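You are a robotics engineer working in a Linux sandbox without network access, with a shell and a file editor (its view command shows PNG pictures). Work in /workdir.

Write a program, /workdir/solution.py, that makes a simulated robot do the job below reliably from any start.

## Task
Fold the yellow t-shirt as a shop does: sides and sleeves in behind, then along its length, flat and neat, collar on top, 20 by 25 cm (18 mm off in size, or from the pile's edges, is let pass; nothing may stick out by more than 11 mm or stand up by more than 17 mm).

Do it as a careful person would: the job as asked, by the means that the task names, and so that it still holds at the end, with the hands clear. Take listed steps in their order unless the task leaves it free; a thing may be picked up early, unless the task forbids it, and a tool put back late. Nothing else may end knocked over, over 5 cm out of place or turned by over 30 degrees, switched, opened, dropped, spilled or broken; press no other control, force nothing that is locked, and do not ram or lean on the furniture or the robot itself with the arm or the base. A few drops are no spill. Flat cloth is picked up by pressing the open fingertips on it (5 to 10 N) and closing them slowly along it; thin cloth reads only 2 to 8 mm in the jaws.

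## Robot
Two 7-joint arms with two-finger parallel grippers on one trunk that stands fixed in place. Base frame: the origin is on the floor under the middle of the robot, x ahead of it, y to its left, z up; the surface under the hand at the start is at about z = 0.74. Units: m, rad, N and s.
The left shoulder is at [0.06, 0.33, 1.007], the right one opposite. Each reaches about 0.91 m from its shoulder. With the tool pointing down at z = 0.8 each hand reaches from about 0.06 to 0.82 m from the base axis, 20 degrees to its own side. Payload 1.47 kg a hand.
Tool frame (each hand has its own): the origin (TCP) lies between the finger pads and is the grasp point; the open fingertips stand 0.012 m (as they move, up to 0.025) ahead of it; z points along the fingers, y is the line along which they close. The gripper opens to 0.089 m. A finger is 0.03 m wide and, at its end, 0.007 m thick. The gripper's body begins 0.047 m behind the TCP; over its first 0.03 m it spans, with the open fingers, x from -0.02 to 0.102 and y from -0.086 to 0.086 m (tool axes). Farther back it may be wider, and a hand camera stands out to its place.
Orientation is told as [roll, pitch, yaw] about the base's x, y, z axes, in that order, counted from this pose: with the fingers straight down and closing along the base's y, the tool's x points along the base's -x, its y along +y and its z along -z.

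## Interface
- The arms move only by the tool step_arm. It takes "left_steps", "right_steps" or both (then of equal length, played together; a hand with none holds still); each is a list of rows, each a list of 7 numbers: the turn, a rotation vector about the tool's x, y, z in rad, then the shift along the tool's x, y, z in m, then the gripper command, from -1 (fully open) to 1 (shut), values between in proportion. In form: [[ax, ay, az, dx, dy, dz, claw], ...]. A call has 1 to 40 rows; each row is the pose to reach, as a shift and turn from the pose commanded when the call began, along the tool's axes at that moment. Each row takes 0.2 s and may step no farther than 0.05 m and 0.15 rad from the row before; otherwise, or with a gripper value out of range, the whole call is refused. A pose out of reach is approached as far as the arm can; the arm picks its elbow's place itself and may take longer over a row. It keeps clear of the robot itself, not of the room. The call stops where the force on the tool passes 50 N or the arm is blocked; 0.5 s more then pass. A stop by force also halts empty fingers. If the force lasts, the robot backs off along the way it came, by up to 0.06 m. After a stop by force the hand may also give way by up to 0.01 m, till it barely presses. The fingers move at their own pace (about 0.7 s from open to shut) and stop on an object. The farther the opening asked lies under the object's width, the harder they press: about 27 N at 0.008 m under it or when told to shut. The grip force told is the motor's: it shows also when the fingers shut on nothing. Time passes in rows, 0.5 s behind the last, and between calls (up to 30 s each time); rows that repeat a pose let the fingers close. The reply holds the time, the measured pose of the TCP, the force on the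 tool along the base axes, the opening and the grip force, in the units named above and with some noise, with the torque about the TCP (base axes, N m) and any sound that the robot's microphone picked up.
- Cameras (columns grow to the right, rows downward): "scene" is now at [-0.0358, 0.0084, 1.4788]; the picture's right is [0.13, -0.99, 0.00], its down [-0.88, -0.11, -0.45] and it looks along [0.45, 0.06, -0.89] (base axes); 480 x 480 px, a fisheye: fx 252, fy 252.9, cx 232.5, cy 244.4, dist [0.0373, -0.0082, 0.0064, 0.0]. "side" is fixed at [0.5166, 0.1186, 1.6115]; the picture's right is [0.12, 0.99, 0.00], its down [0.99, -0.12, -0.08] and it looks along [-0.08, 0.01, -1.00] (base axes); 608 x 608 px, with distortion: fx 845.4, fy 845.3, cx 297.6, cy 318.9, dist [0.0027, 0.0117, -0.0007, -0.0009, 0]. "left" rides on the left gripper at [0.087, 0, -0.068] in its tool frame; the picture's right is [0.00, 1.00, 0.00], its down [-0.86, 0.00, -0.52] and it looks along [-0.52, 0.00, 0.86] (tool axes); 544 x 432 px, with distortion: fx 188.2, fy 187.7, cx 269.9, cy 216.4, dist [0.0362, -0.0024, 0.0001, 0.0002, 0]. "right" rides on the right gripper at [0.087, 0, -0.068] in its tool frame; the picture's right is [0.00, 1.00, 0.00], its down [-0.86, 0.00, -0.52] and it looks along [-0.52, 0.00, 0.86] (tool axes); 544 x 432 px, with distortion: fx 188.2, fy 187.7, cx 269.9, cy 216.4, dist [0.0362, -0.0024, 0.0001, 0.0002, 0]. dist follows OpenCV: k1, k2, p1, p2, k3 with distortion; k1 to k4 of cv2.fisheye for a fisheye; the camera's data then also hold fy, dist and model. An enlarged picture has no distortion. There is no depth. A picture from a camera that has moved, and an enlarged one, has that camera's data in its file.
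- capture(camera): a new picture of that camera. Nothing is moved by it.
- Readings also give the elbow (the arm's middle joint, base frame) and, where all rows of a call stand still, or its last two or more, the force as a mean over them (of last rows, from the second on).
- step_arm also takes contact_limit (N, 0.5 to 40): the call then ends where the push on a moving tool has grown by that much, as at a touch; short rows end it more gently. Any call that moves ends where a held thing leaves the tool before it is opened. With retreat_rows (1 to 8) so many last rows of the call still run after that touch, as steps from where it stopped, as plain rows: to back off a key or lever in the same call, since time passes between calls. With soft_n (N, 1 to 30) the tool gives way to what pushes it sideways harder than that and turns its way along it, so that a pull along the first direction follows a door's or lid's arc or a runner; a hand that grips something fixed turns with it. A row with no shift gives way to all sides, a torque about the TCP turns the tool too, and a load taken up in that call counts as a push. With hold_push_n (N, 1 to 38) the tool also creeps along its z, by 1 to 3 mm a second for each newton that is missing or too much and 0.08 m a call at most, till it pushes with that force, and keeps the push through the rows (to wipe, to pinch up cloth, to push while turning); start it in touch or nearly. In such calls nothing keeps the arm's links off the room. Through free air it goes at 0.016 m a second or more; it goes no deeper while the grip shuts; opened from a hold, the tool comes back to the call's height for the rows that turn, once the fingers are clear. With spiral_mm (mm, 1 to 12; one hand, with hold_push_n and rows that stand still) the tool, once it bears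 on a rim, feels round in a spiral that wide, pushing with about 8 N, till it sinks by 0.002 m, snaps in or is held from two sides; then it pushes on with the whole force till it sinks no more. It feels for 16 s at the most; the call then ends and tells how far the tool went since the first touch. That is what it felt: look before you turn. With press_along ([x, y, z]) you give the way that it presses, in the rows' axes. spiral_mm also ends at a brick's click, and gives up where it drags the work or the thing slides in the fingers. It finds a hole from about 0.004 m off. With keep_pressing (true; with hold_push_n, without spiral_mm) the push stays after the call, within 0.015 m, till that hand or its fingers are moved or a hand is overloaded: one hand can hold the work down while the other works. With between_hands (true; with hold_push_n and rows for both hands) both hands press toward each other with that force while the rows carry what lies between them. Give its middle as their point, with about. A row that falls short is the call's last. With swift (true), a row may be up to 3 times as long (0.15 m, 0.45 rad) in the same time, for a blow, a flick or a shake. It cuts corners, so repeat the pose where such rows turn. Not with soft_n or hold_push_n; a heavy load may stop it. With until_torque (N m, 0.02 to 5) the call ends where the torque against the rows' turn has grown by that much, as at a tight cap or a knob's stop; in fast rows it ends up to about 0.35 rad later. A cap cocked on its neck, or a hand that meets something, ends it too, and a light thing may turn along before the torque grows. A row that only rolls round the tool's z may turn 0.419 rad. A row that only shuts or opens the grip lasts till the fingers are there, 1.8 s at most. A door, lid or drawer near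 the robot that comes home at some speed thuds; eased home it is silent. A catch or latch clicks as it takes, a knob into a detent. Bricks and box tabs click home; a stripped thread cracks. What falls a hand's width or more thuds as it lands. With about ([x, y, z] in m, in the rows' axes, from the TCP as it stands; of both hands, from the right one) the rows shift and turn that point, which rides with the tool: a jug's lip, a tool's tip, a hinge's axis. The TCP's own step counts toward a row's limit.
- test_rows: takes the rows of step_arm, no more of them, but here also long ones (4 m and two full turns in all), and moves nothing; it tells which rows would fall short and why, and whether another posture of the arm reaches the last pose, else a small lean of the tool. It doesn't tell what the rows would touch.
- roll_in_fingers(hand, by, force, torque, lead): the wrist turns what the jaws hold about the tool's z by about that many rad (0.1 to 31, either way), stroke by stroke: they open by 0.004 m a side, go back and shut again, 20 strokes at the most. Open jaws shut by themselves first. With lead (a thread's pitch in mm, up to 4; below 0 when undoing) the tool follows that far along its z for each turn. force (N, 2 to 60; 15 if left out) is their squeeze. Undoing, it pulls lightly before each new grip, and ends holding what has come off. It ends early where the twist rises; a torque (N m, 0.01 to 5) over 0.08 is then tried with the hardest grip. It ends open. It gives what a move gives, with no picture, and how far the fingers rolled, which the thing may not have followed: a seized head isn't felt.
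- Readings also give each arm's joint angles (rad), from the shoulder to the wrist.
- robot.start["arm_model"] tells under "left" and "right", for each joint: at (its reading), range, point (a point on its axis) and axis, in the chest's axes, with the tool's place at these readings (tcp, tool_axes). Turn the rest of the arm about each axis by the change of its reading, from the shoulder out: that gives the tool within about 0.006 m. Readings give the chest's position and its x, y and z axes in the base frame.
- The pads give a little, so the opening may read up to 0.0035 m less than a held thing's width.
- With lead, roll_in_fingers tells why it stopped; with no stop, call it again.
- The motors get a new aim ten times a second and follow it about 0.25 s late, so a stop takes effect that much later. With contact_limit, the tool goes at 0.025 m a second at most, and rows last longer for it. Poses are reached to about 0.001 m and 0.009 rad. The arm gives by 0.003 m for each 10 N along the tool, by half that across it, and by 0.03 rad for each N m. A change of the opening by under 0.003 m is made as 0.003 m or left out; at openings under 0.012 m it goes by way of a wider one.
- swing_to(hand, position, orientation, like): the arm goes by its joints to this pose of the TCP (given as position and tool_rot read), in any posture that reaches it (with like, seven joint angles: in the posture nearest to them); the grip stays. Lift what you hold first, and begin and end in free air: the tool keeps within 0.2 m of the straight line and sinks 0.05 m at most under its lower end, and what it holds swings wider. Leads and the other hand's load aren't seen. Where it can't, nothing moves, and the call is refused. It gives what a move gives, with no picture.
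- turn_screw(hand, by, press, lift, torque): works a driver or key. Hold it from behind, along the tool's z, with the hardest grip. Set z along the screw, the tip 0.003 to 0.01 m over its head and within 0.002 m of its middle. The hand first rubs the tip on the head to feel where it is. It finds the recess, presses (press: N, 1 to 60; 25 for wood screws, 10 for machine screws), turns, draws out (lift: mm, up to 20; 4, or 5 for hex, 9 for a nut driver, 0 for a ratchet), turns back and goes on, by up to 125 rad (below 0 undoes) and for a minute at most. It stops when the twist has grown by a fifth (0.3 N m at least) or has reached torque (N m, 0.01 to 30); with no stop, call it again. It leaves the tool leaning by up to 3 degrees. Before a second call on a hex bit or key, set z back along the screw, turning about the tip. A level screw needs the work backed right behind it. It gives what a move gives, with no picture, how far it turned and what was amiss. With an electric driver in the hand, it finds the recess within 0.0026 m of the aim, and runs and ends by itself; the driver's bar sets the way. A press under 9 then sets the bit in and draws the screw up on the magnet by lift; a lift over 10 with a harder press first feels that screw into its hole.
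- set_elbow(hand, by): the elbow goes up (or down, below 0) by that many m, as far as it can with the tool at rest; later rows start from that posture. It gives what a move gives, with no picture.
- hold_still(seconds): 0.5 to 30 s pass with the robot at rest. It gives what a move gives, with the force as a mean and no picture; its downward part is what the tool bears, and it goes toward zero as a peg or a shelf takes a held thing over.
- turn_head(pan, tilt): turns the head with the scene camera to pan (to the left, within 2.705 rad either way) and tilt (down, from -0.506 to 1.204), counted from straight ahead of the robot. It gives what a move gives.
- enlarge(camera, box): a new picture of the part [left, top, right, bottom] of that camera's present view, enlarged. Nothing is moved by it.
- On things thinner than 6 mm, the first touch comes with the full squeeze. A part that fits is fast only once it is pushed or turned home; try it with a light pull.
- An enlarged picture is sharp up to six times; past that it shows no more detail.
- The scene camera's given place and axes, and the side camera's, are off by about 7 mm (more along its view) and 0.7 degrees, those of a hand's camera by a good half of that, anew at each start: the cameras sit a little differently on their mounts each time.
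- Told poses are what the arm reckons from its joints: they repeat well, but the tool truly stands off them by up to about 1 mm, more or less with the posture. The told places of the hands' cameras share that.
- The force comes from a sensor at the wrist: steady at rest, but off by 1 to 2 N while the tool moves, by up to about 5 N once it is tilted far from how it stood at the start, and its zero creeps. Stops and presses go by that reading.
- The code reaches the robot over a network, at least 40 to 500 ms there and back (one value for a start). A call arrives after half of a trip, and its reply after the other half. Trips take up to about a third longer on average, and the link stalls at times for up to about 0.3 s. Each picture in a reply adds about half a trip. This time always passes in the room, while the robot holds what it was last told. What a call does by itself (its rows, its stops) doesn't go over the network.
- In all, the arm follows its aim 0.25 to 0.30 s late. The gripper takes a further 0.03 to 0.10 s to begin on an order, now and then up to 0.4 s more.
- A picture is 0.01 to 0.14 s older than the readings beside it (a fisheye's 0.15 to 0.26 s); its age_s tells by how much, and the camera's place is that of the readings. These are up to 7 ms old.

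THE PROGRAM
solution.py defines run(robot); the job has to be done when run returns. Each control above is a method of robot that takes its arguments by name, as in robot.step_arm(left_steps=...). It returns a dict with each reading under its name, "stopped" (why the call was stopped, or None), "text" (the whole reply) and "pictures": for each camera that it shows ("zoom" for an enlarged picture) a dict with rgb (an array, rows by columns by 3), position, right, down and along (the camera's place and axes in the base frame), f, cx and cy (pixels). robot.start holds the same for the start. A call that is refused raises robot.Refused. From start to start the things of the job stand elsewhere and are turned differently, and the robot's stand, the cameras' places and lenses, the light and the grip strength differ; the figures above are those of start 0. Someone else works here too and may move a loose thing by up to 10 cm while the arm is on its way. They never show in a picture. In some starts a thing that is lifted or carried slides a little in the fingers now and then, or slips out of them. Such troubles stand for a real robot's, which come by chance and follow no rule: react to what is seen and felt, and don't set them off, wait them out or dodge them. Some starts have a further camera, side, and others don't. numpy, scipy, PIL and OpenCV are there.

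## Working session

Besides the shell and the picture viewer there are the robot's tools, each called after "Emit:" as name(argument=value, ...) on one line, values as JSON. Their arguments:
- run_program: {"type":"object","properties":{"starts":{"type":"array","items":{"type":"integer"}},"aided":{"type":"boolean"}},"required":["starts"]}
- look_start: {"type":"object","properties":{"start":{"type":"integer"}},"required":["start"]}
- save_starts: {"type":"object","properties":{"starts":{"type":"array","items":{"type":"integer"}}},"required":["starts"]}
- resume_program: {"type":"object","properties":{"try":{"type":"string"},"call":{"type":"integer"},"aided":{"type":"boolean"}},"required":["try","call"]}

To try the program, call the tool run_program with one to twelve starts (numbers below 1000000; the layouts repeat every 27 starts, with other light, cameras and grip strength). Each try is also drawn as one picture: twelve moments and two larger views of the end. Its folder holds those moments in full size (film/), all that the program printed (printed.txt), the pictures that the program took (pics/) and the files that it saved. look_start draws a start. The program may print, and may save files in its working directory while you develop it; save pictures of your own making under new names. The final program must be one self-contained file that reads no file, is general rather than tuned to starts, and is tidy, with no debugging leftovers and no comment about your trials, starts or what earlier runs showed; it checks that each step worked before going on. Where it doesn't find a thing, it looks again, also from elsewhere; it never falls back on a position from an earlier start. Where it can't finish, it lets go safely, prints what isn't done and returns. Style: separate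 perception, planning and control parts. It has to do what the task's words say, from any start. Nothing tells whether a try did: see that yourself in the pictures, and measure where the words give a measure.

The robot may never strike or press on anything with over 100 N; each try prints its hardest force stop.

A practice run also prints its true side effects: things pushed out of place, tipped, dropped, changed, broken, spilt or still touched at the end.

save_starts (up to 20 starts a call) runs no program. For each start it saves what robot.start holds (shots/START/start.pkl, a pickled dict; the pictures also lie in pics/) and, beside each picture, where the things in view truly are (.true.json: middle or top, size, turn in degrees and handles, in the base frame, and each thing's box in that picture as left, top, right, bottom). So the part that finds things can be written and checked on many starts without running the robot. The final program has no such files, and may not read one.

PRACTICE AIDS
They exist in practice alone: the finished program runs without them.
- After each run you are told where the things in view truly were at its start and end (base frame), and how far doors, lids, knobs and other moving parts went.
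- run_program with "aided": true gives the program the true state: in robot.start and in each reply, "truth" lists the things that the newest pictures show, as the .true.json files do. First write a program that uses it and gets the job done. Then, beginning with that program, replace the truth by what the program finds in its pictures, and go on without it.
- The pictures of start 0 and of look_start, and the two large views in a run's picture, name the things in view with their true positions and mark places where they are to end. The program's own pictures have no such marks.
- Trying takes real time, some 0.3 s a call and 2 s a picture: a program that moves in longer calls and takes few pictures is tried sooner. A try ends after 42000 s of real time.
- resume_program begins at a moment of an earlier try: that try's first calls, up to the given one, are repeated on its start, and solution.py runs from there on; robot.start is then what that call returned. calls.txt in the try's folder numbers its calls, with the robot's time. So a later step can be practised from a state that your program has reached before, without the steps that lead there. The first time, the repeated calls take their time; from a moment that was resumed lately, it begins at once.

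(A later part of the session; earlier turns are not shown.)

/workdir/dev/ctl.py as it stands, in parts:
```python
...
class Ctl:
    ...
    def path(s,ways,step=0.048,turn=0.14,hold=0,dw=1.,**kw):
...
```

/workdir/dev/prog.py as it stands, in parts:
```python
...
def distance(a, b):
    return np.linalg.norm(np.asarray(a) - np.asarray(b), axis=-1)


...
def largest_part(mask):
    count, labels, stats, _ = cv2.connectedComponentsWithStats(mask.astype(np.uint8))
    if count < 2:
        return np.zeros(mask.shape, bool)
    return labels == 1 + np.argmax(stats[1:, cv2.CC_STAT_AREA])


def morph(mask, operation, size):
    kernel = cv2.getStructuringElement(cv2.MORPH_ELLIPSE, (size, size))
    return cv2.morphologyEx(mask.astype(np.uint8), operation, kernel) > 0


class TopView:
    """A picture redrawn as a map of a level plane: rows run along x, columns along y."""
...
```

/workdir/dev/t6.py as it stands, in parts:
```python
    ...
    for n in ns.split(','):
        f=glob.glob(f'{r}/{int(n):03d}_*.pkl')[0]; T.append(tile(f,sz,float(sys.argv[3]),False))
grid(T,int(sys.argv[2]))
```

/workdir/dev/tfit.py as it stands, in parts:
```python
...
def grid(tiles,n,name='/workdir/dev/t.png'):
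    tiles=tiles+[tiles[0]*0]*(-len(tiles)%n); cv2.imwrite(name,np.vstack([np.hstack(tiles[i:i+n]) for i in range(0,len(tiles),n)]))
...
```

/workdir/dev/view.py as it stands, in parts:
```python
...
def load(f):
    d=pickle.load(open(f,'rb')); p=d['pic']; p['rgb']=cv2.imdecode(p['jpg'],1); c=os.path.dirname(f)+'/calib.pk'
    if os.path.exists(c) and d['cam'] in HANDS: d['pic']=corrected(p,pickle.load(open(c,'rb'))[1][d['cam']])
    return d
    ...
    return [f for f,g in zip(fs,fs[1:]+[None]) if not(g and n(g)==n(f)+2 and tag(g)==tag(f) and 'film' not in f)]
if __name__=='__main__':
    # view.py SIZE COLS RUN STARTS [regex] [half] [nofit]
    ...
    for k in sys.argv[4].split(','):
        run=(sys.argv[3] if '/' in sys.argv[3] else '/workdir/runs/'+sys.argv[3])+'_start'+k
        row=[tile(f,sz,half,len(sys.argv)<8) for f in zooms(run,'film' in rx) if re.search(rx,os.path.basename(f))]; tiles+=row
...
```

View /workdir/dev/t.png

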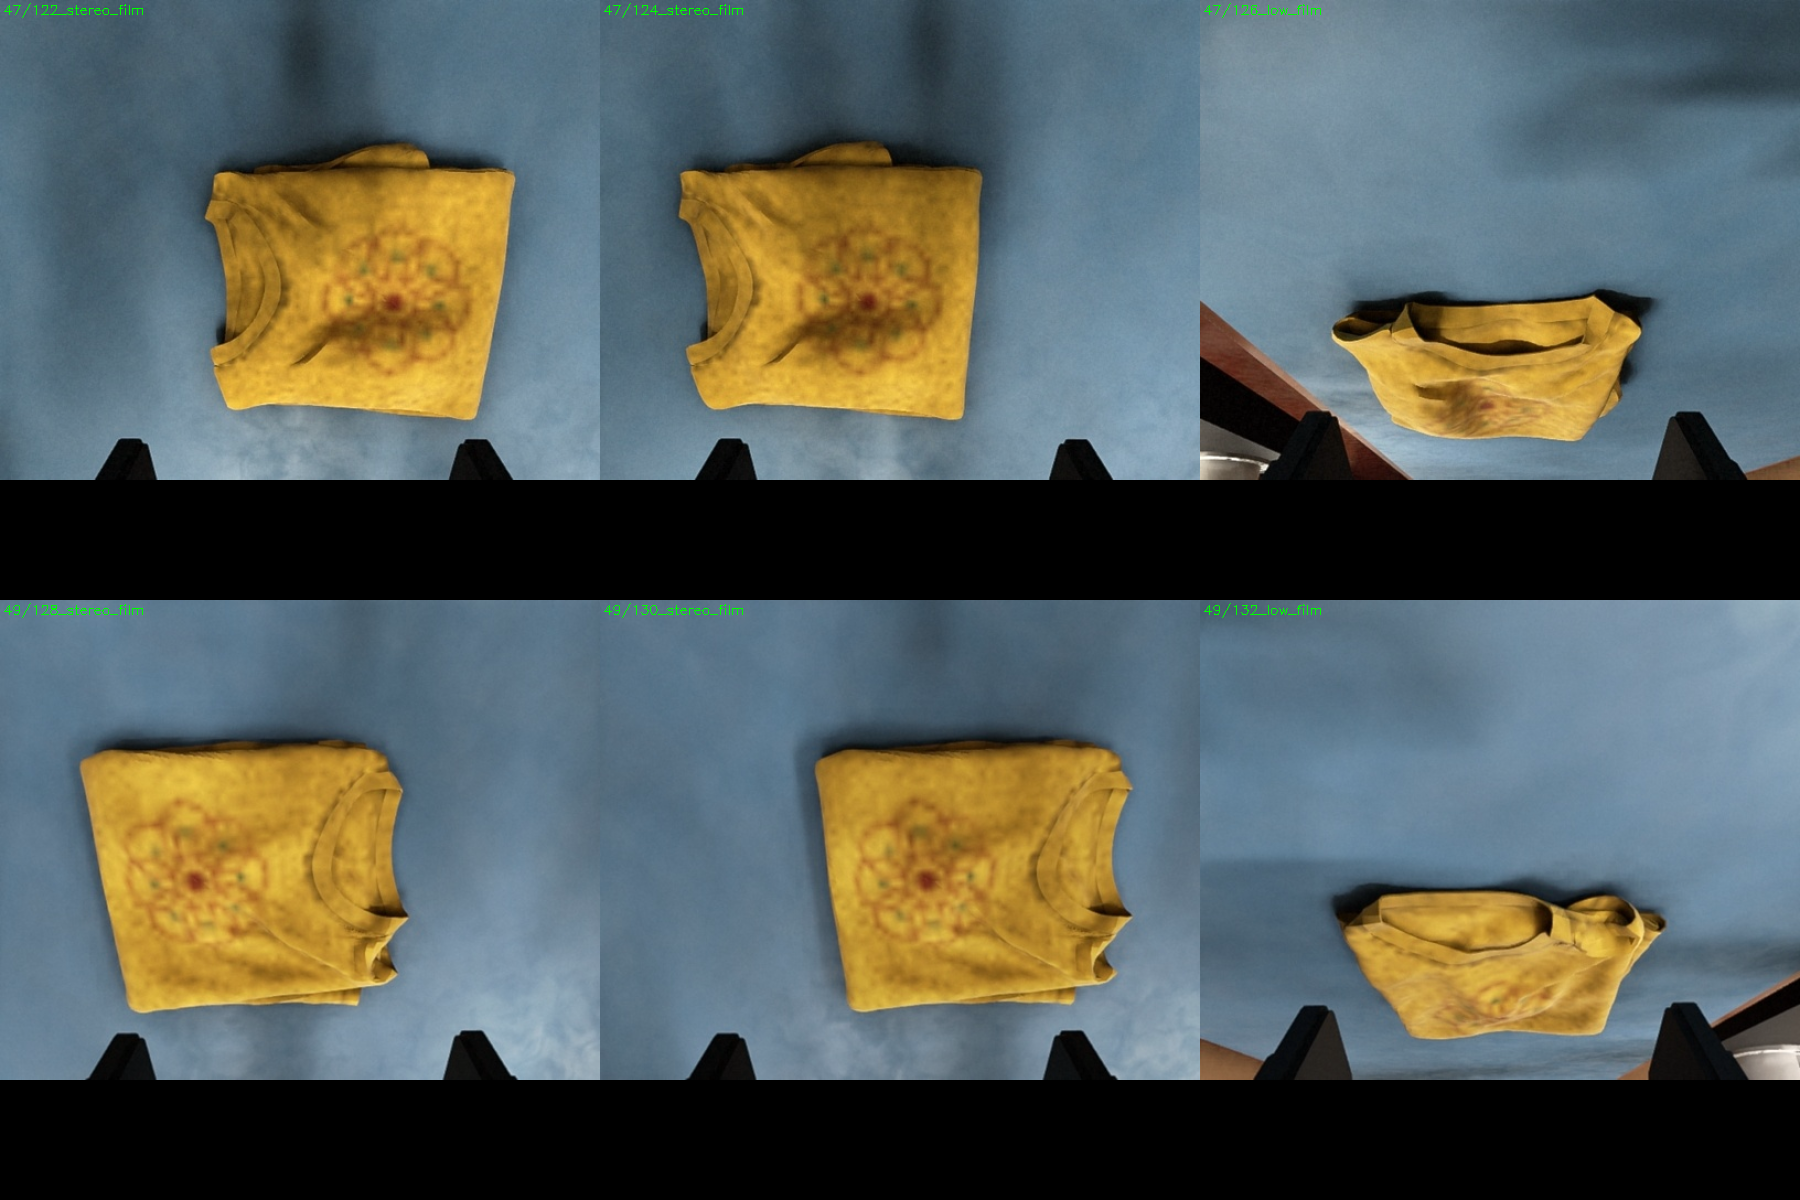

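```bash
cd /workdir/dev; cat > hm.py <<'E'
from view import *
from scipy.ndimage import median_filter
def heights(pa,pb,c,half=0.16,cell=0.001):
    zs=np.arange(0.736,0.80,0.001); S=[]; G=[]
    for z in zs:
        g=[]
        for p in(pa,pb):
            v=TopView(p,z,c,half,cell); a=np.log(v.rgb.astype(np.float32).sum(2)+10); g.append(cv2.GaussianBlur(a,(0,0),0.7)-cv2.GaussianBlur(a,(0,0),4))
        B=lambda x:cv2.GaussianBlur(x,(0,0),4)
        S.append(B(g[0]*g[1])/np.sqrt(B(g[0]**2)*B(g[1]**2)+1e-9)); G.append((v.rgb,v.yellow))
    S=np.array(S); k=median_filter(S.argmax(0),7); I,J=np.indices(k.shape)
    return zs[k]-0.74,np.array([g[0] for g in G])[k,I,J],np.array([g[1] for g in G])[k,I,J],S.max(0)
def pile(run):
    fs=sorted(glob.glob(run+'/*stereo_film_zoom.pkl'))
    if len(fs)<2: return None
    a,b=load(fs[0]),load(fs[1]); t=a['truth']; return heights(a['pic'],b['pic'],t['centre'])+(t,)
if __name__=='__main__':
    T=[]; sz=int(sys.argv[1])
    for r in sum([sorted(glob.glob('/workdir/runs/'+x.replace('_','_start'))) for x in sys.argv[3:]],[]):
        p=pile(r)
        if p is None: continue
        H,rgb,Y,S,t=p; m=morph(largest_part(morph(Y,cv2.MORPH_OPEN,3)),cv2.MORPH_ERODE,9); h=H[m]*1000
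        c=np.array(t['corners'])[:,:2]; e=distance(c,np.roll(c,1,0))
        (cx,cy),(w,l),an=cv2.minAreaRect(np.argwhere(largest_part(morph(Y,cv2.MORPH_OPEN,5))).astype(np.float32))
        print(r.split('/')[-1],'pct 5/50/95/99.5',np.percentile(h,[5,50,95,99.5]).round(),'top',round((t['top_z']-0.74)*1000),'rect',sorted([round(w),round(l)]),'truth edges',e.round(3))
        col=cv2.applyColorMap(np.clip(H*1000*5,0,255).astype(np.uint8),cv2.COLORMAP_TURBO)*Y[...,None]
        for im in(rgb[...,::-1],col):
            im=cv2.resize(np.ascontiguousarray(im[::-1,::-1]),(sz,sz)); cv2.putText(im,r.split('/')[-1],(3,14),0,0.45,(0,255,0),1); T.append(im)
    grid(T,int(sys.argv[2]))
E
python hm.py 300 6 009_24 010_47 010_49
```

```text
009_start24 pct 5/50/95/99.5 [12. 26. 36. 54.] top 41 rect [222, 239] truth edges [0.196 0.224 0.198 0.221]
010_start47 pct 5/50/95/99.5 [16. 27. 41. 43.] top 44 rect [214, 235] truth edges [0.181 0.218 0.199 0.223]
010_start49 pct 5/50/95/99.5 [ 7. 26. 36. 39.] top 38 rect [212, 238] truth edges [0.215 0.193 0.219 0.182]
```

View /workdir/dev/t.png

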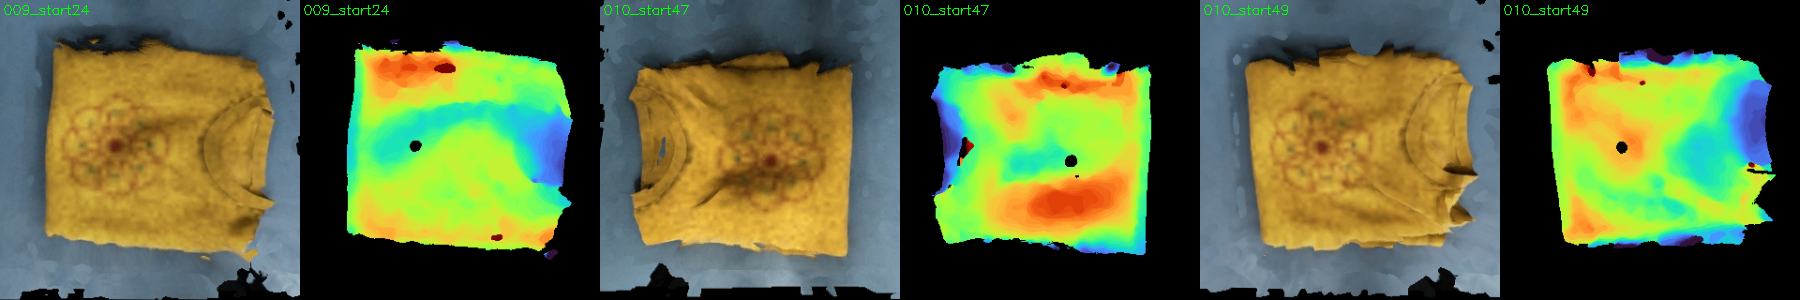

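```bash
cd /workdir/dev; cat > t7.py <<'E'
from view import *
# t7.py SIZE COLS HALF run:pic[@dx,dy] ... : rectified around the truth centre
sz=int(sys.argv[1]); half=float(sys.argv[3]); T=[]
for a in sys.argv[4:]:
    r,ns=a.split(':'); r='/workdir/runs/'+r.replace('_','_start')
    for n in ns.split(','):
        f=glob.glob(f'{r}/{int(n):03d}_*.pkl')[0]; d=load(f); v=TopView(d['pic'],0.755,d['truth']['centre'],(half*0.62,half),2*half/sz)
        im=np.ascontiguousarray(v.rgb[::-1,::-1,::-1]); im=cv2.resize(im,(sz,int(sz*0.62))); cv2.putText(im,f.split('runs/')[1][:-4],(3,14),0,0.45,(0,255,0),1); T.append(im)
grid(T,int(sys.argv[2]))
E
ls ../runs/009_start24/*second* ../runs/009_start24/*length*; python t7.py 600 3 0.27 010_47:98,104,111 010_49:105,110,117 009_24:91,98,104
```

```text
../runs/009_start24/098_fold_second_side_film_zoom.pkl
../runs/009_start24/111_fold_length_film_zoom.pkl
```

View /workdir/dev/t.png

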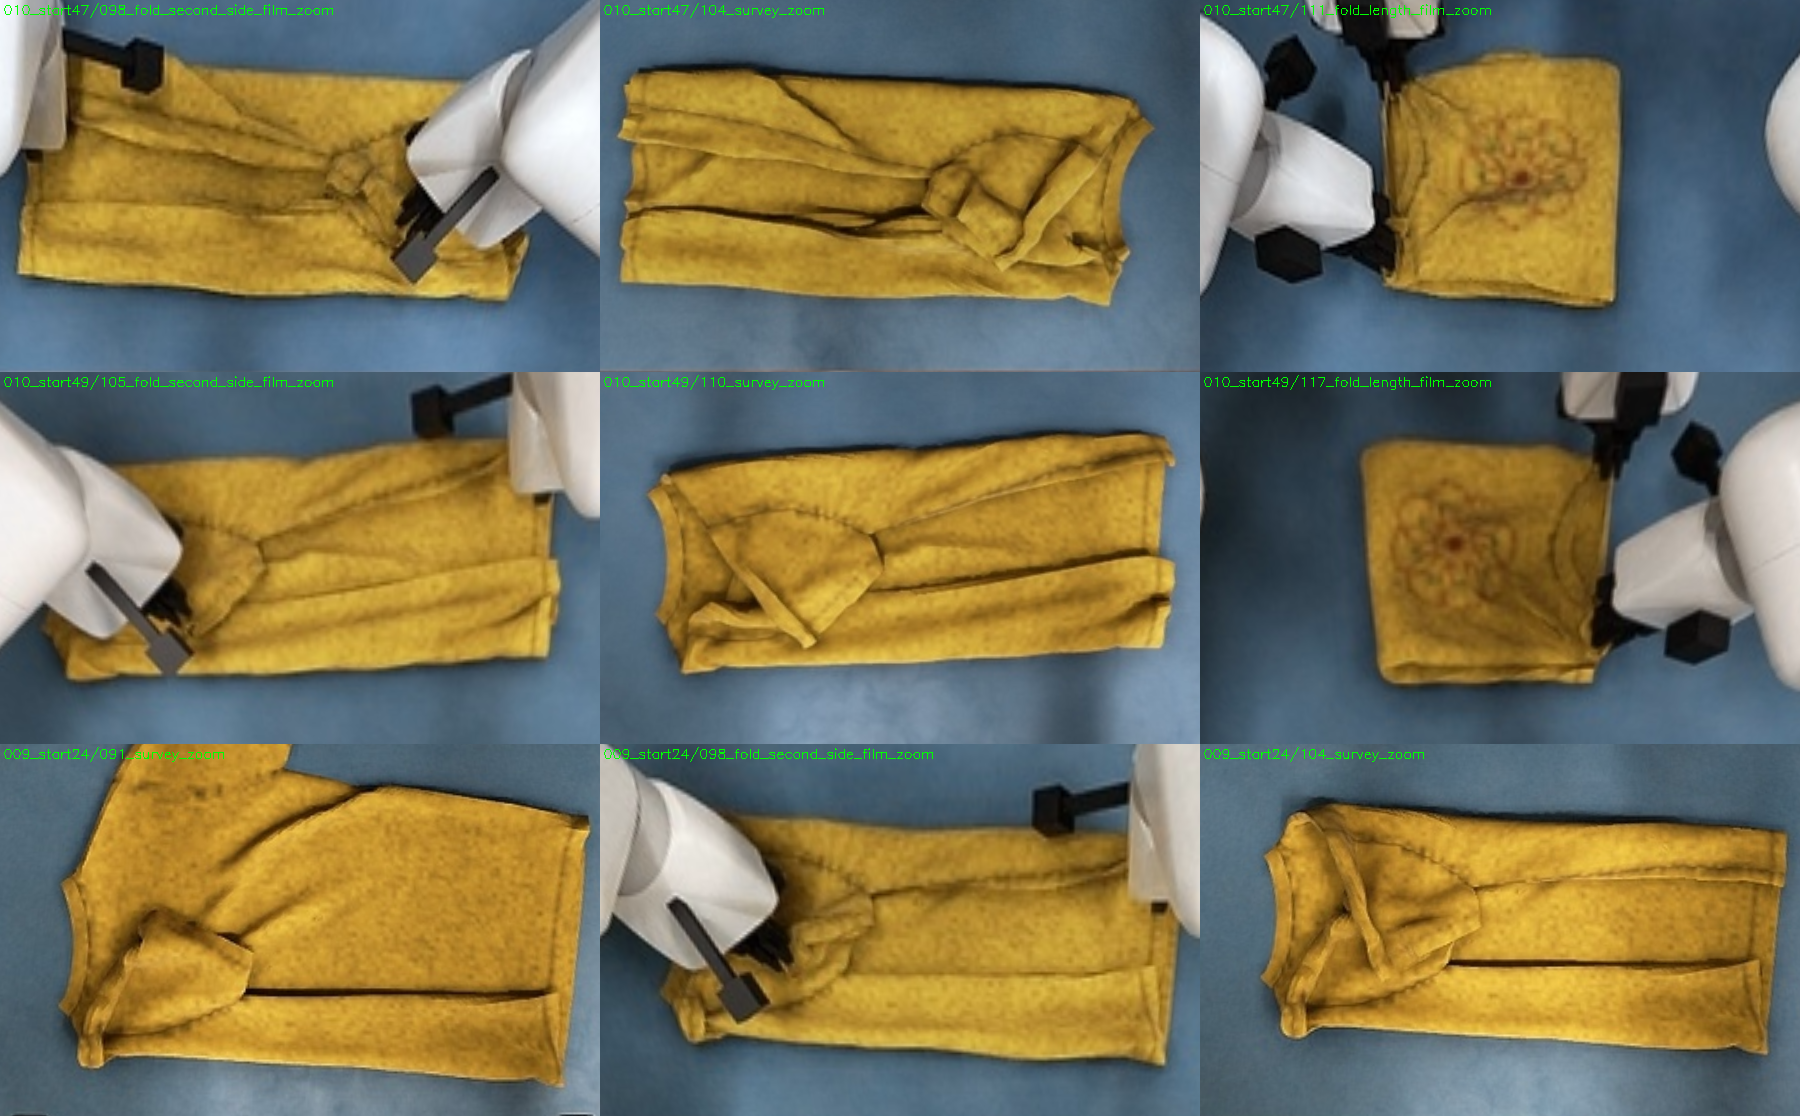

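```bash
cd /workdir/dev
cat > t8.py <<'E'
from view import *
T=[]
for f,c,h in (('033_take_left',(0.521,0.239),0.11),('031_survey_zoom',(0.509,0.091),0.2),('029_survey_scene',(0.509,0.091),0.2)):
    d=load(f'/workdir/runs/010_start48/{f}.pkl'); v=TopView(d['pic'],0.745,c,h,2*h/400)
    im=v.rgb[::-1,::-1,::-1]; T+=[im[:399,:399],np.dstack([v.mat*255,v.yellow*255,v.yellow*255]).astype(np.uint8)[::-1,::-1][:399,:399]]
    a=v.rgb.astype(float); r,g,b=np.moveaxis(a,-1,0); t=r+g+b+20; m=((g-b)/t>0.12)&(r>g)&(t>80)
    print(f,'g/r pct',np.percentile((g/r)[m],[1,10,50,90]).round(2),'(g-b)/t',np.percentile(((g-b)/t)[m],[1,10,50]).round(2),'mat blueness',np.percentile(v.blueness[~m],[5,25,50,75]).round(3),'total',np.percentile(t[~m],[5,50]))
grid(T,4)
E
python t8.py
```

```text
033_take_left g/r pct [0.43 0.5  0.64 0.72] (g-b)/t [0.13 0.18 0.22] mat blueness [-0.302  0.021  0.047  0.059] total [ 33. 243.]
031_survey_zoom g/r pct [0.42 0.57 0.67 0.72] (g-b)/t [0.13 0.18 0.23] mat blueness [0.016 0.043 0.058 0.07 ] total [213. 293.]
029_survey_scene g/r pct [0.68 0.74 0.8  0.83] (g-b)/t [0.13 0.17 0.23] mat blueness [0.009 0.118 0.123 0.128] total [330. 392.]/workdir/dev/t8.py:7: RuntimeWarning: divide by zero encountered in divide
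  print(f,'g/r pct',np.percentile((g/r)[m],[1,10,50,90]).round(2),'(g-b)/t',np.percentile(((g-b)/t)[m],[1,10,50]).round(2),'mat blueness',np.percentile(v.blueness[~m],[5,25,50,75]).round(3),'total',np.percentile(t[~m],[5,50]))
/workdir/dev/t8.py:7: RuntimeWarning: invalid value encountered in divide
  print(f,'g/r pct',np.percentile((g/r)[m],[1,10,50,90]).round(2),'(g-b)/t',np.percentile(((g-b)/t)[m],[1,10,50]).round(2),'mat blueness',np.percentile(v.blueness[~m],[5,25,50,75]).round(3),'total',np.percentile(t[~m],[5,50]))
```

View /workdir/dev/t.png

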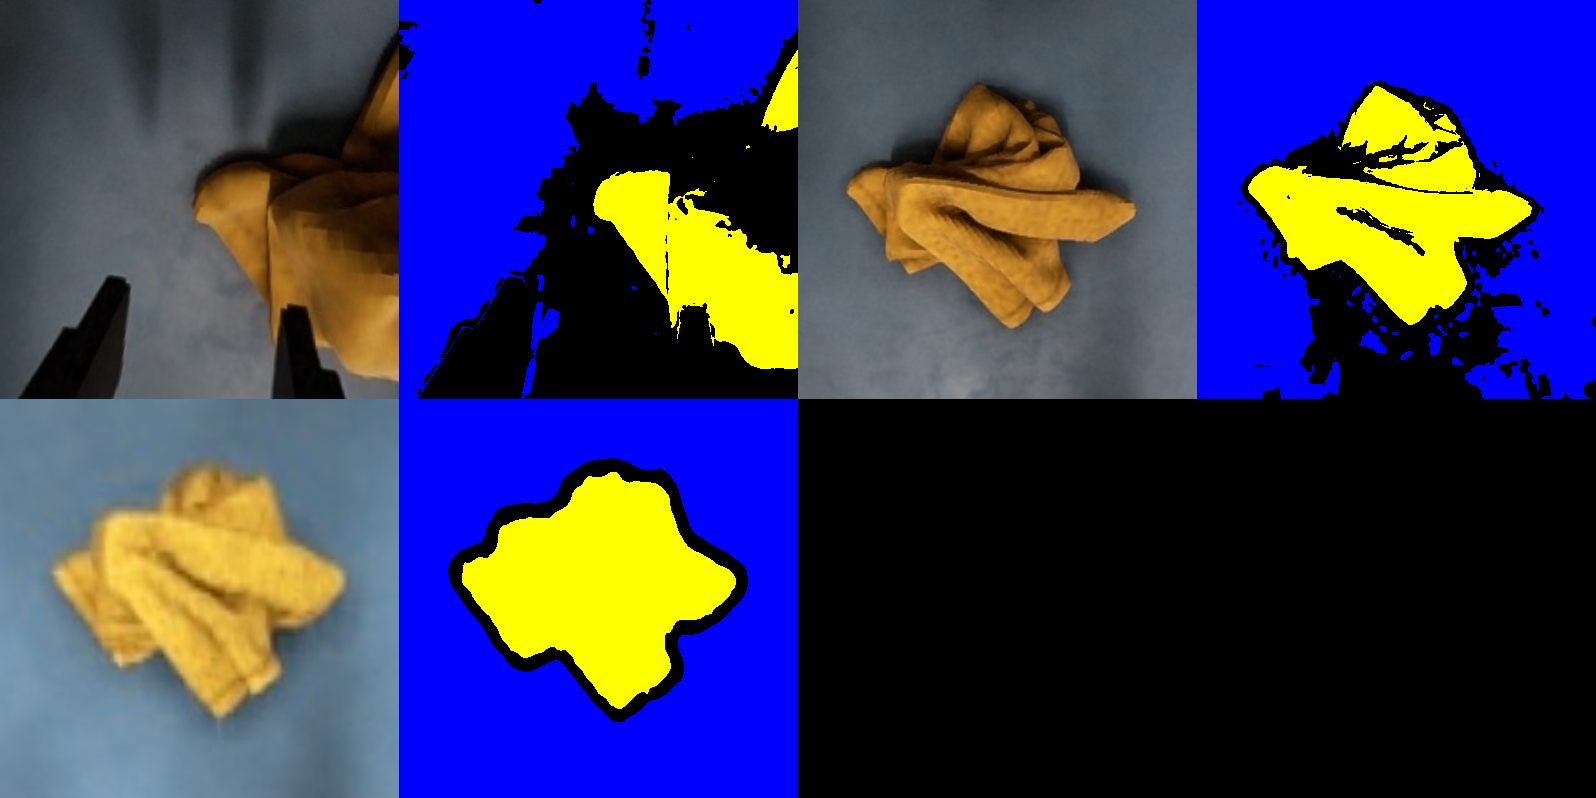

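Emit:
save_starts(starts=[200,201,202,203,204,205,206,207,208,209,210,211,212,213,214,215,216,217,218,219])

```text
shots/200: start.pkl, pics/000_scene.true.json, pics/000_right.true.json, pics/000_left.true.json, pics/000_side.true.json
shots/201: start.pkl, pics/000_scene.true.json, pics/000_right.true.json, pics/000_left.true.json, pics/000_side.true.json
shots/202: start.pkl, pics/000_scene.true.json, pics/000_right.true.json, pics/000_left.true.json, pics/000_side.true.json
shots/203: start.pkl, pics/000_scene.true.json, pics/000_right.true.json, pics/000_left.true.json, pics/000_side.true.json
shots/204: start.pkl, pics/000_scene.true.json, pics/000_right.true.json, pics/000_left.true.json, pics/000_side.true.json
shots/205: start.pkl, pics/000_scene.true.json, pics/000_right.true.json, pics/000_left.true.json, pics/000_side.true.json
shots/206: start.pkl, pics/000_scene.true.json, pics/000_right.true.json, pics/000_left.true.json, pics/000_side.true.json
shots/207: start.pkl, pics/000_scene.true.json, pics/000_right.true.json, pics/000_left.true.json, pics/000_side.true.json
shots/208: start.pkl, pics/000_scene.true.json, pics/000_right.true.json, pics/000_left.true.json, pics/000_side.true.json
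shots/209: start.pkl, pics/000_scene.true.json, pics/000_right.true.json, pics/000_left.true.json, pics/000_side.true.json
shots/210: start.pkl, pics/000_scene.true.json, pics/000_right.true.json, pics/000_left.true.json, pics/000_side.true.json
shots/211: start.pkl, pics/000_scene.true.json, pics/000_right.true.json, pics/000_left.true.json, pics/000_side.true.json
shots/212: start.pkl, pics/000_scene.true.json, pics/000_right.true.json, pics/000_left.true.json, pics/000_side.true.json
shots/213: start.pkl, pics/000_scene.true.json, pics/000_right.true.json, pics/000_left.true.json, pics/000_side.true.json
shots/214: start.pkl, pics/000_scene.true.json, pics/000_right.true.json, pics/000_left.true.json, pics/000_side.true.json
shots/215: start.pkl, pics/000_scene.true.json, pics/000_right.true.json, pics/000_left.true.json, pics/000_side.true.json
shots/216: start.pkl, pics/000_scene.true.json, pics/000_right.true.json, pics/000_left.true.json, pics/000_side.true.json
shots/217: start.pkl, pics/000_scene.true.json, pics/000_right.true.json, pics/000_left.true.json, pics/000_side.true.json
shots/218: start.pkl, pics/000_scene.true.json, pics/000_right.true.json, pics/000_left.true.json, pics/000_side.true.json
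shots/219: start.pkl, pics/000_scene.true.json, pics/000_right.true.json, pics/000_left.true.json, pics/000_side.true.json
```

Emit:
save_starts(starts=[220,221,222,223,224,225,226,227,228,229,230,231,232,233,234,235,236,237,238,239])

```text
shots/220: start.pkl, pics/000_scene.true.json, pics/000_right.true.json, pics/000_left.true.json, pics/000_side.true.json
shots/221: start.pkl, pics/000_scene.true.json, pics/000_right.true.json, pics/000_left.true.json, pics/000_side.true.json
shots/222: start.pkl, pics/000_scene.true.json, pics/000_right.true.json, pics/000_left.true.json, pics/000_side.true.json
shots/223: start.pkl, pics/000_scene.true.json, pics/000_right.true.json, pics/000_left.true.json, pics/000_side.true.json
shots/224: start.pkl, pics/000_scene.true.json, pics/000_right.true.json, pics/000_left.true.json, pics/000_side.true.json
shots/225: start.pkl, pics/000_scene.true.json, pics/000_right.true.json, pics/000_left.true.json, pics/000_side.true.json
shots/226: start.pkl, pics/000_scene.true.json, pics/000_right.true.json, pics/000_left.true.json, pics/000_side.true.json
shots/227: start.pkl, pics/000_scene.true.json, pics/000_right.true.json, pics/000_left.true.json, pics/000_side.true.json
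shots/228: start.pkl, pics/000_scene.true.json, pics/000_right.true.json, pics/000_left.true.json, pics/000_side.true.json
shots/229: start.pkl, pics/000_scene.true.json, pics/000_right.true.json, pics/000_left.true.json, pics/000_side.true.json
shots/230: start.pkl, pics/000_scene.true.json, pics/000_right.true.json, pics/000_left.true.json, pics/000_side.true.json
shots/231: start.pkl, pics/000_scene.true.json, pics/000_right.true.json, pics/000_left.true.json, pics/000_side.true.json
shots/232: start.pkl, pics/000_scene.true.json, pics/000_right.true.json, pics/000_left.true.json, pics/000_side.true.json
shots/233: start.pkl, pics/000_scene.true.json, pics/000_right.true.json, pics/000_left.true.json, pics/000_side.true.json
shots/234: start.pkl, pics/000_scene.true.json, pics/000_right.true.json, pics/000_left.true.json, pics/000_side.true.json
shots/235: start.pkl, pics/000_scene.true.json, pics/000_right.true.json, pics/000_left.true.json, pics/000_side.true.json
shots/236: start.pkl, pics/000_scene.true.json, pics/000_right.true.json, pics/000_left.true.json, pics/000_side.true.json
shots/237: start.pkl, pics/000_scene.true.json, pics/000_right.true.json, pics/000_left.true.json, pics/000_side.true.json
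shots/238: start.pkl, pics/000_scene.true.json, pics/000_right.true.json, pics/000_left.true.json, pics/000_side.true.json
shots/239: start.pkl, pics/000_scene.true.json, pics/000_right.true.json, pics/000_left.true.json, pics/000_side.true.json
```

```bash
cd /workdir/dev; cat > col.py <<'E'
from view import *
R={}
for f in sorted(glob.glob('/workdir/shots/*/start.pkl')):
    s=pickle.load(open(f,'rb'))
    for cam in('scene','left','right'):
        p=s['pictures'][cam]; v=TopView(p,0.74,(0.62,0),(0.14,0.42),0.004); a=v.rgb.reshape(-1,3).astype(float); r,g,b=a.T; t=a.sum(1)+20
        y=((g-b)/t>0.12)&(r>g)&(t>150); m=~((r-b)/t>0.08)&(t>150)
        if y.sum()>100 and m.sum()>500: R.setdefault(cam,[]).append([int(f.split('/')[-2]),*np.median(a[m],0),*np.median(a[y],0)])
for cam,a in R.items():
    a=np.array(a); m=a[:,1:4]; y=a[:,4:]; q=[0,5,50,95,100]; P=lambda x:np.percentile(x,q).round(3)
    print(cam,len(a),'mat total',P(m.sum(1)),'r/g',P(m[:,0]/m[:,1]),'b/g',P(m[:,2]/m[:,1]),'blueness',P((m[:,2]-m[:,0])/(m.sum(1)+20)))
    print('   shirt g/r',P(y[:,1]/y[:,0]),'b/g',P(y[:,2]/y[:,1]))
    w=y*(np.array([0.76,1,1.2])/(m/m[:,1:2])); print('   balanced g/r',P(w[:,1]/w[:,0]),'b/g',P(w[:,2]/w[:,1]))
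    bl=(m[:,2]-m[:,0])/(m.sum(1)+20); print('   extremes',a[np.argsort(bl)[[0,1,-2,-1]],0])
E
python col.py
```

```text
scene 67 mat total [221.  252.6 293.  351.1 390. ] r/g [0.69  0.71  0.761 0.818 0.827] b/g [1.091 1.115 1.167 1.274 1.33 ] blueness [0.088 0.1   0.13  0.174 0.196]
   shirt g/r [0.698 0.729 0.768 0.8   0.827] b/g [0.33  0.343 0.362 0.383 0.395]
   balanced g/r [0.719 0.73  0.765 0.815 0.858] b/g [0.332 0.343 0.369 0.394 0.407]
   extremes [  5. 221. 219.   1.]
left 67 mat total [228.  245.8 292.  371.4 413. ] r/g [0.69  0.717 0.758 0.814 0.85 ] b/g [1.09  1.111 1.175 1.255 1.321] blueness [0.088 0.095 0.132 0.168 0.194]
   shirt g/r [0.697 0.715 0.763 0.8   0.825] b/g [0.304 0.323 0.357 0.386 0.405]
   balanced g/r [0.719 0.723 0.75  0.82  0.839] b/g [0.312 0.33  0.359 0.391 0.415]
   extremes [ 26. 217. 219. 216.]
right 67 mat total [218.  233.2 298.  369.1 408. ] r/g [0.691 0.705 0.765 0.809 0.819] b/g [1.098 1.117 1.178 1.267 1.341] blueness [0.095 0.101 0.131 0.174 0.204]
   shirt g/r [0.705 0.732 0.773 0.836 0.869] b/g [0.328 0.334 0.364 0.404 0.423]
   balanced g/r [0.715 0.74  0.765 0.838 0.884] b/g [0.328 0.344 0.366 0.392 0.434]
   extremes [205.   0. 207.   1.]
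```

```bash
cd /workdir/dev; cat > col2.py <<'E'
from view import *
for r in sorted(glob.glob('/workdir/runs/010_start*')+glob.glob('/workdir/runs/009_start*')):
    out={}
    for f in sorted(glob.glob(r+'/*.pkl')):
        if 'film' in f: continue
        d=load(f); p=d['pic']; c=d['truth']['centre'] if 'take' not in f and 'prep' not in f else None
        if 'take' in f: c=np.array(p['position'])+np.array(p['along'])*(0.74-p['position'][2])/p['along'][2]; v=TopView(p,0.74,c,0.1,0.003)
        else: v=TopView(p,0.74,(0.62,0),(0.14,0.42),0.004)
        a=v.rgb.reshape(-1,3).astype(float); rr,g,b=a.T; t=a.sum(1)+20; m=~((rr-b)/t>0.08)&(t>150)
        if m.sum()>300: mm=np.median(a[m],0); out.setdefault(d['cam'],[]).append(f"{os.path.basename(f)[4]}{(mm[2]-mm[0])/(mm.sum()+20)*100:.0f}")
    print(r[-11:],*[c[0].upper()+': '+' '.join(v[:13]) for c,v in out.items()],sep=' | ')
E
python col2.py
```

```text
009_start24 | S: p14 p14 s14 s13 s13 s13 s13 | L: p12 p11 p11 p11 p11 p12 s12 t10 t12 t8 s12 t11 s12 | R: p14 p14 p14 p14 p13 p14 t11 t10 l13 t14 t12 t14 s14
009_start25 | S: p14 p14 s14 s14 s14 s14 | L: p12 p12 p13 p13 p12 p12 s12 t9 t13 t9 s12 t12 s12 | R: p12 p10 p12 p12 p11 p11 t8 t8 l11 t7 l11 t11 t8
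009_start26 | S: p11 p11 s11 s11 s11 s11 s11 | L: p8 p8 p8 p8 p8 p8 s8 t6 t8 t4 s8 t5 t4 | R: p10 p10 p10 p10 p9 p10 t7 t6 t10 t7 s10 t7 t6
009_start27 | S: p16 p15 s15 s15 s15 s15 s15 | L: p13 p12 p12 p14 p12 p13 s13 t10 t13 t8 s13 t13 s13 | R: p17 p18 p18 p18 p17 p17 t14 t15 l17 t17 t15 t15
009_start28 | S: p13 p13 s13 s13 s13 s13 s13 | L: p11 p12 p12 p12 p12 p12 s12 t8 t12 t8 s12 t8 t11 | R: p11 p9 p10 p11 p10 p11 t7 t7 t11 t7 s11 t10 s10
009_start29 | S: p10 p10 s10 s10 s10 s10 | L: p10 p11 p11 p11 p10 p10 t7 t11 t5 s11 t11 s11 t7 | R: p8 p9 p9 p9 p8 p9 s9 t5 t6 l8 t8 t5 t8
009_start30 | S: p12 p12 s12 s12 s12 s12 | L: p12 p12 p13 p14 p13 p13 s13 t12 t14 t9 s14 t10 t13 | R: p9 p10 p9 p9 p8 p9 t6 t5 t9 t6 s9 t9 s9
009_start31 | S: p13 p13 s13 s13 s13 s13 | L: p9 p10 p10 p10 p9 p9 s10 t6 t9 t5 s9 t9 s9 | R: p13 p13 p12 p13 p12 p13 t9 t9 l12 t12 t9 t12 t9
009_start32 | S: p10 p10 s10 s10 s10 s10 s10 | L: p7 p8 p8 p8 p8 p7 t4 t8 t4 s9 t5 t7 l7 | R: p10 p9 p9 p9 p9 p10 s10 t6 t6 t10 t5 s10 t9
009_start33 | S: p18 p18 s17 s17 s17 s17 s17 | L: p16 p14 p16 p17 p15 p16 s16 t12 t16 t12 s16 t16 s16 | R: p17 p17 p17 p17 p16 p17 t13 t13 l17 t14 t17 t13 s17
009_start34 | S: p7 p7 s7 s7 s7 s7 | L: p11 p12 p12 p12 p12 p12 s12 t11 t13 t9 s13 t12 s13 | R: p8 p9 p9 p9 p8 p8 t5 t5 l8 t9 t6 t6 t9
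009_start39 | S: p16 p16 s16 s17 s16 s16 | L: p12 p12 p14 p15 p14 p13 s14 t12 t15 t11 s16 t12 t13 | R: p14 p14 p14 p14 p13 p14 t11 t10 t14 t10 s14 t14 s14
010_start40 | S: p11 p11 s11 s11 s11 s11 | L: p10 p11 p12 p12 p11 p10 s11 t9 t11 t10 t11 t11 t10 | R: p12 p11 p12 p12 p11 p12 t9 s12 t9 s12 t8 t12 t10
010_start41 | S: p14 p14 s14 s14 s14 s14 | L: p12 p12 p12 p13 p12 p12 s12 t11 t13 t12 t12 t13 t12 | R: p15 p14 p15 p15 p14 p15 t12 s15 t12 s15 t14 s15 t12
010_start42 | S: p17 p17 s17 s17 s17 s17 s17 | L: p16 p17 p17 p17 p16 p16 t13 t17 t15 t16 t17 t14 t16 | R: p15 p15 p16 p15 p15 p16 s15 t12 s15 t12 s15 t11 s15
010_start43 | S: p13 p13 s13 s13 s13 s13 | L: p13 p13 p14 p14 p13 p14 s14 t10 t14 t13 t11 s14 t13 | R: p13 p13 p13 p14 p13 p13 t9 s13 t10 t13 t11 t10 s13
010_start44 | S: p12 p12 s12 s12 s13 s12 | L: p11 p12 p11 p12 p11 p11 s11 t9 t12 t10 t10 t12 t10 | R: p12 p12 p12 p13 p12 p12 t9 s12 t9 s12 t10 t12 t9
010_start45 | S: p12 p13 s12 s12 s12 s12 s12 | L: p13 p14 p14 p14 p13 p13 t11 t14 t13 t10 s14 t12 t14 | R: p10 p11 p11 p11 p11 p11 s11 t7 s11 t8 t11 t8 t8
010_start46 | S: p12 p12 s12 s12 s12 s12 s13 | L: p12 p11 p13 p14 p12 p12 t10 t14 t12 t11 s14 t11 t13 | R: p12 p10 p12 p12 p11 p12 s12 t9 s12 t11 t12 t10 t8
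010_start47 | S: p16 p16 s16 s16 s16 s16 s16 s16 | L: p12 p11 p13 p13 p12 p12 s12 t10 t13 t10 t6 t10 t13 | R: p14 p15 p15 p15 p14 p14 t11 s15 t13 s14 t12 s15 t12
010_start48 | S: p12 p12 s12 s12 s12 s12 s12 s12 s13 s12 s12 s12 s12 | L: p7 p7 p7 p7 p7 p7 s7 t4 s7 t4 s7 t4 s7 | R: p12 p12 p12 p12 p12 p12
010_start49 | S: p13 p13 s13 s13 s13 s13 s13 s13 | L: p13 p13 p13 p13 p14 p13 s13 t11 t14 t13 t11 s13 t13 | R: p12 p11 p12 p12 p12 p12 t8 s12 t10 t12 t11 t10 t12
010_start50 | S: p15 p15 s15 s15 s14 s14 | L: p13 p12 p13 p14 p13 p13 t10 t14 t13 t10 s14 t9 t14 | R: p15 p15 p15 p15 p14 p15 s15 t11 s14 t12 t15 t12 t11
010_start66 | S: p12 p12 s12 s12 s12 s12 | L: p8 p8 p10 p11 p10 p9 s10 t8 t11 t10 t11 t11 t9 | R: p11 p11 p11 p11 p10 p10 t8 s11 t8 s11 t7 t11 t8
```

```bash
cd /workdir; cat dev/ed.py; cp -r src dev/src_010; grep -n "def \|^class " src/f_control.py src/e_grips.py src/b_views.py | head -80; cat dev/mm.sh
```

```text
def sub(p,a,b,n=1):
    p='/workdir/'+p; s=open(p).read(); assert a in s,(p,a); open(p,'w').write(s.replace(a,b) if n==0 else s.replace(a,b,n))
def between(p,a,b,new):
    p='/workdir/'+p; s=open(p).read(); i=s.index(a); j=s.index(b,i) if b else len(s); open(p,'w').write(s[:i]+new+s[j:])
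src/f_control.py:7:class Arms:
src/f_control.py:13:    def __init__(self, robot):
src/f_control.py:18:    def force(self, hand):
src/f_control.py:21:    def holds_cloth(self, hand):
src/f_control.py:24:    def measured_pose(self, hand, near_yaw, opening):
src/f_control.py:32:    def swing(self, hand, pose):
src/f_control.py:43:    def unwind(self, hand, most):
src/f_control.py:49:    def rows(self, hand, poses):
src/f_control.py:55:    def subdivide(self, routes, step, finger_step):
src/f_control.py:68:    def move(self, routes, step=0.046, finger_step=1.0, contact_limit=None):
src/f_control.py:91:    def feel_table(self, hand, xy):
src/f_control.py:100:    def pinch(self, pinches, lines):
src/f_control.py:114:    def check_holds(self, hands):
src/f_control.py:119:    def release(self, wipes, lift=0.10):
src/f_control.py:128:    def park(self, hands=HANDS):
src/f_control.py:137:class Eyes:
src/f_control.py:140:    def __init__(self, robot):
src/f_control.py:144:    def picture(self, camera):
src/f_control.py:148:    def enlarged(self, camera, box):
src/f_control.py:152:    def from_head(self, table):
src/f_control.py:156:    def from_above(self, hand, centre, z):
src/f_control.py:159:    def close_up(self, hand, centre, z):
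src/e_grips.py:9:def corner_grip(corner):
src/e_grips.py:13:def by_hand(grips):
src/e_grips.py:17:def is_sleeve_tip(corner, fit):
src/e_grips.py:24:def outermost_grip(outline, fit, table):
src/e_grips.py:26:    def merit(corner):
src/e_grips.py:38:def farthest_corner(outline, way):
src/e_grips.py:45:def end_grips(outline, way):
src/e_grips.py:56:def edge_grip(outline, point, outward, radius, **options):
src/e_grips.py:61:def shoulder_grip(outline, fit):
src/e_grips.py:66:def far_hem_corner(outline, fit):
src/e_grips.py:70:def hem_grip(outline, fit):
src/e_grips.py:77:def side_grip(outline, fit):
src/e_grips.py:84:def sleeve_grip(outline, fit):
src/e_grips.py:94:def far_side_shows(outline, fit):
src/e_grips.py:101:def near_fold(outline, fit):
src/e_grips.py:117:def is_strip(box):
src/e_grips.py:123:def is_pile(box):
src/b_views.py:7:def project(picture, points):
src/b_views.py:28:def camera_axes(picture):
src/b_views.py:32:def corrected(picture, mount_error):
src/b_views.py:40:def largest_part(mask):
src/b_views.py:47:def morph(mask, operation, size):
src/b_views.py:52:class TopView:
src/b_views.py:55:    def __init__(self, picture, z, centre, half_size, cell=0.002):
src/b_views.py:71:    def place(self, cells):
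src/b_views.py:74:    def sample(self, layer, points):
src/b_views.py:81:class Table:
src/b_views.py:87:def find_table(picture):
src/b_views.py:96:def table_edge_points(picture, table, edge_x, outward):
src/b_views.py:110:def calibrate_mounts(pictures, table):
src/b_views.py:123:    def misfit(x):
#!/bin/bash
# run the mock on the given starts, two at a time
printf '%s\n' "$@" | xargs -P2 -I{} sh -c 'python /workdir/dev/tmock.py {} None "${VAR:-dict()}" | grep -v "^$" | cut -c1-170 | grep -v "^near" | head -${N:-4} | sed "s/^/{}: /"'
```

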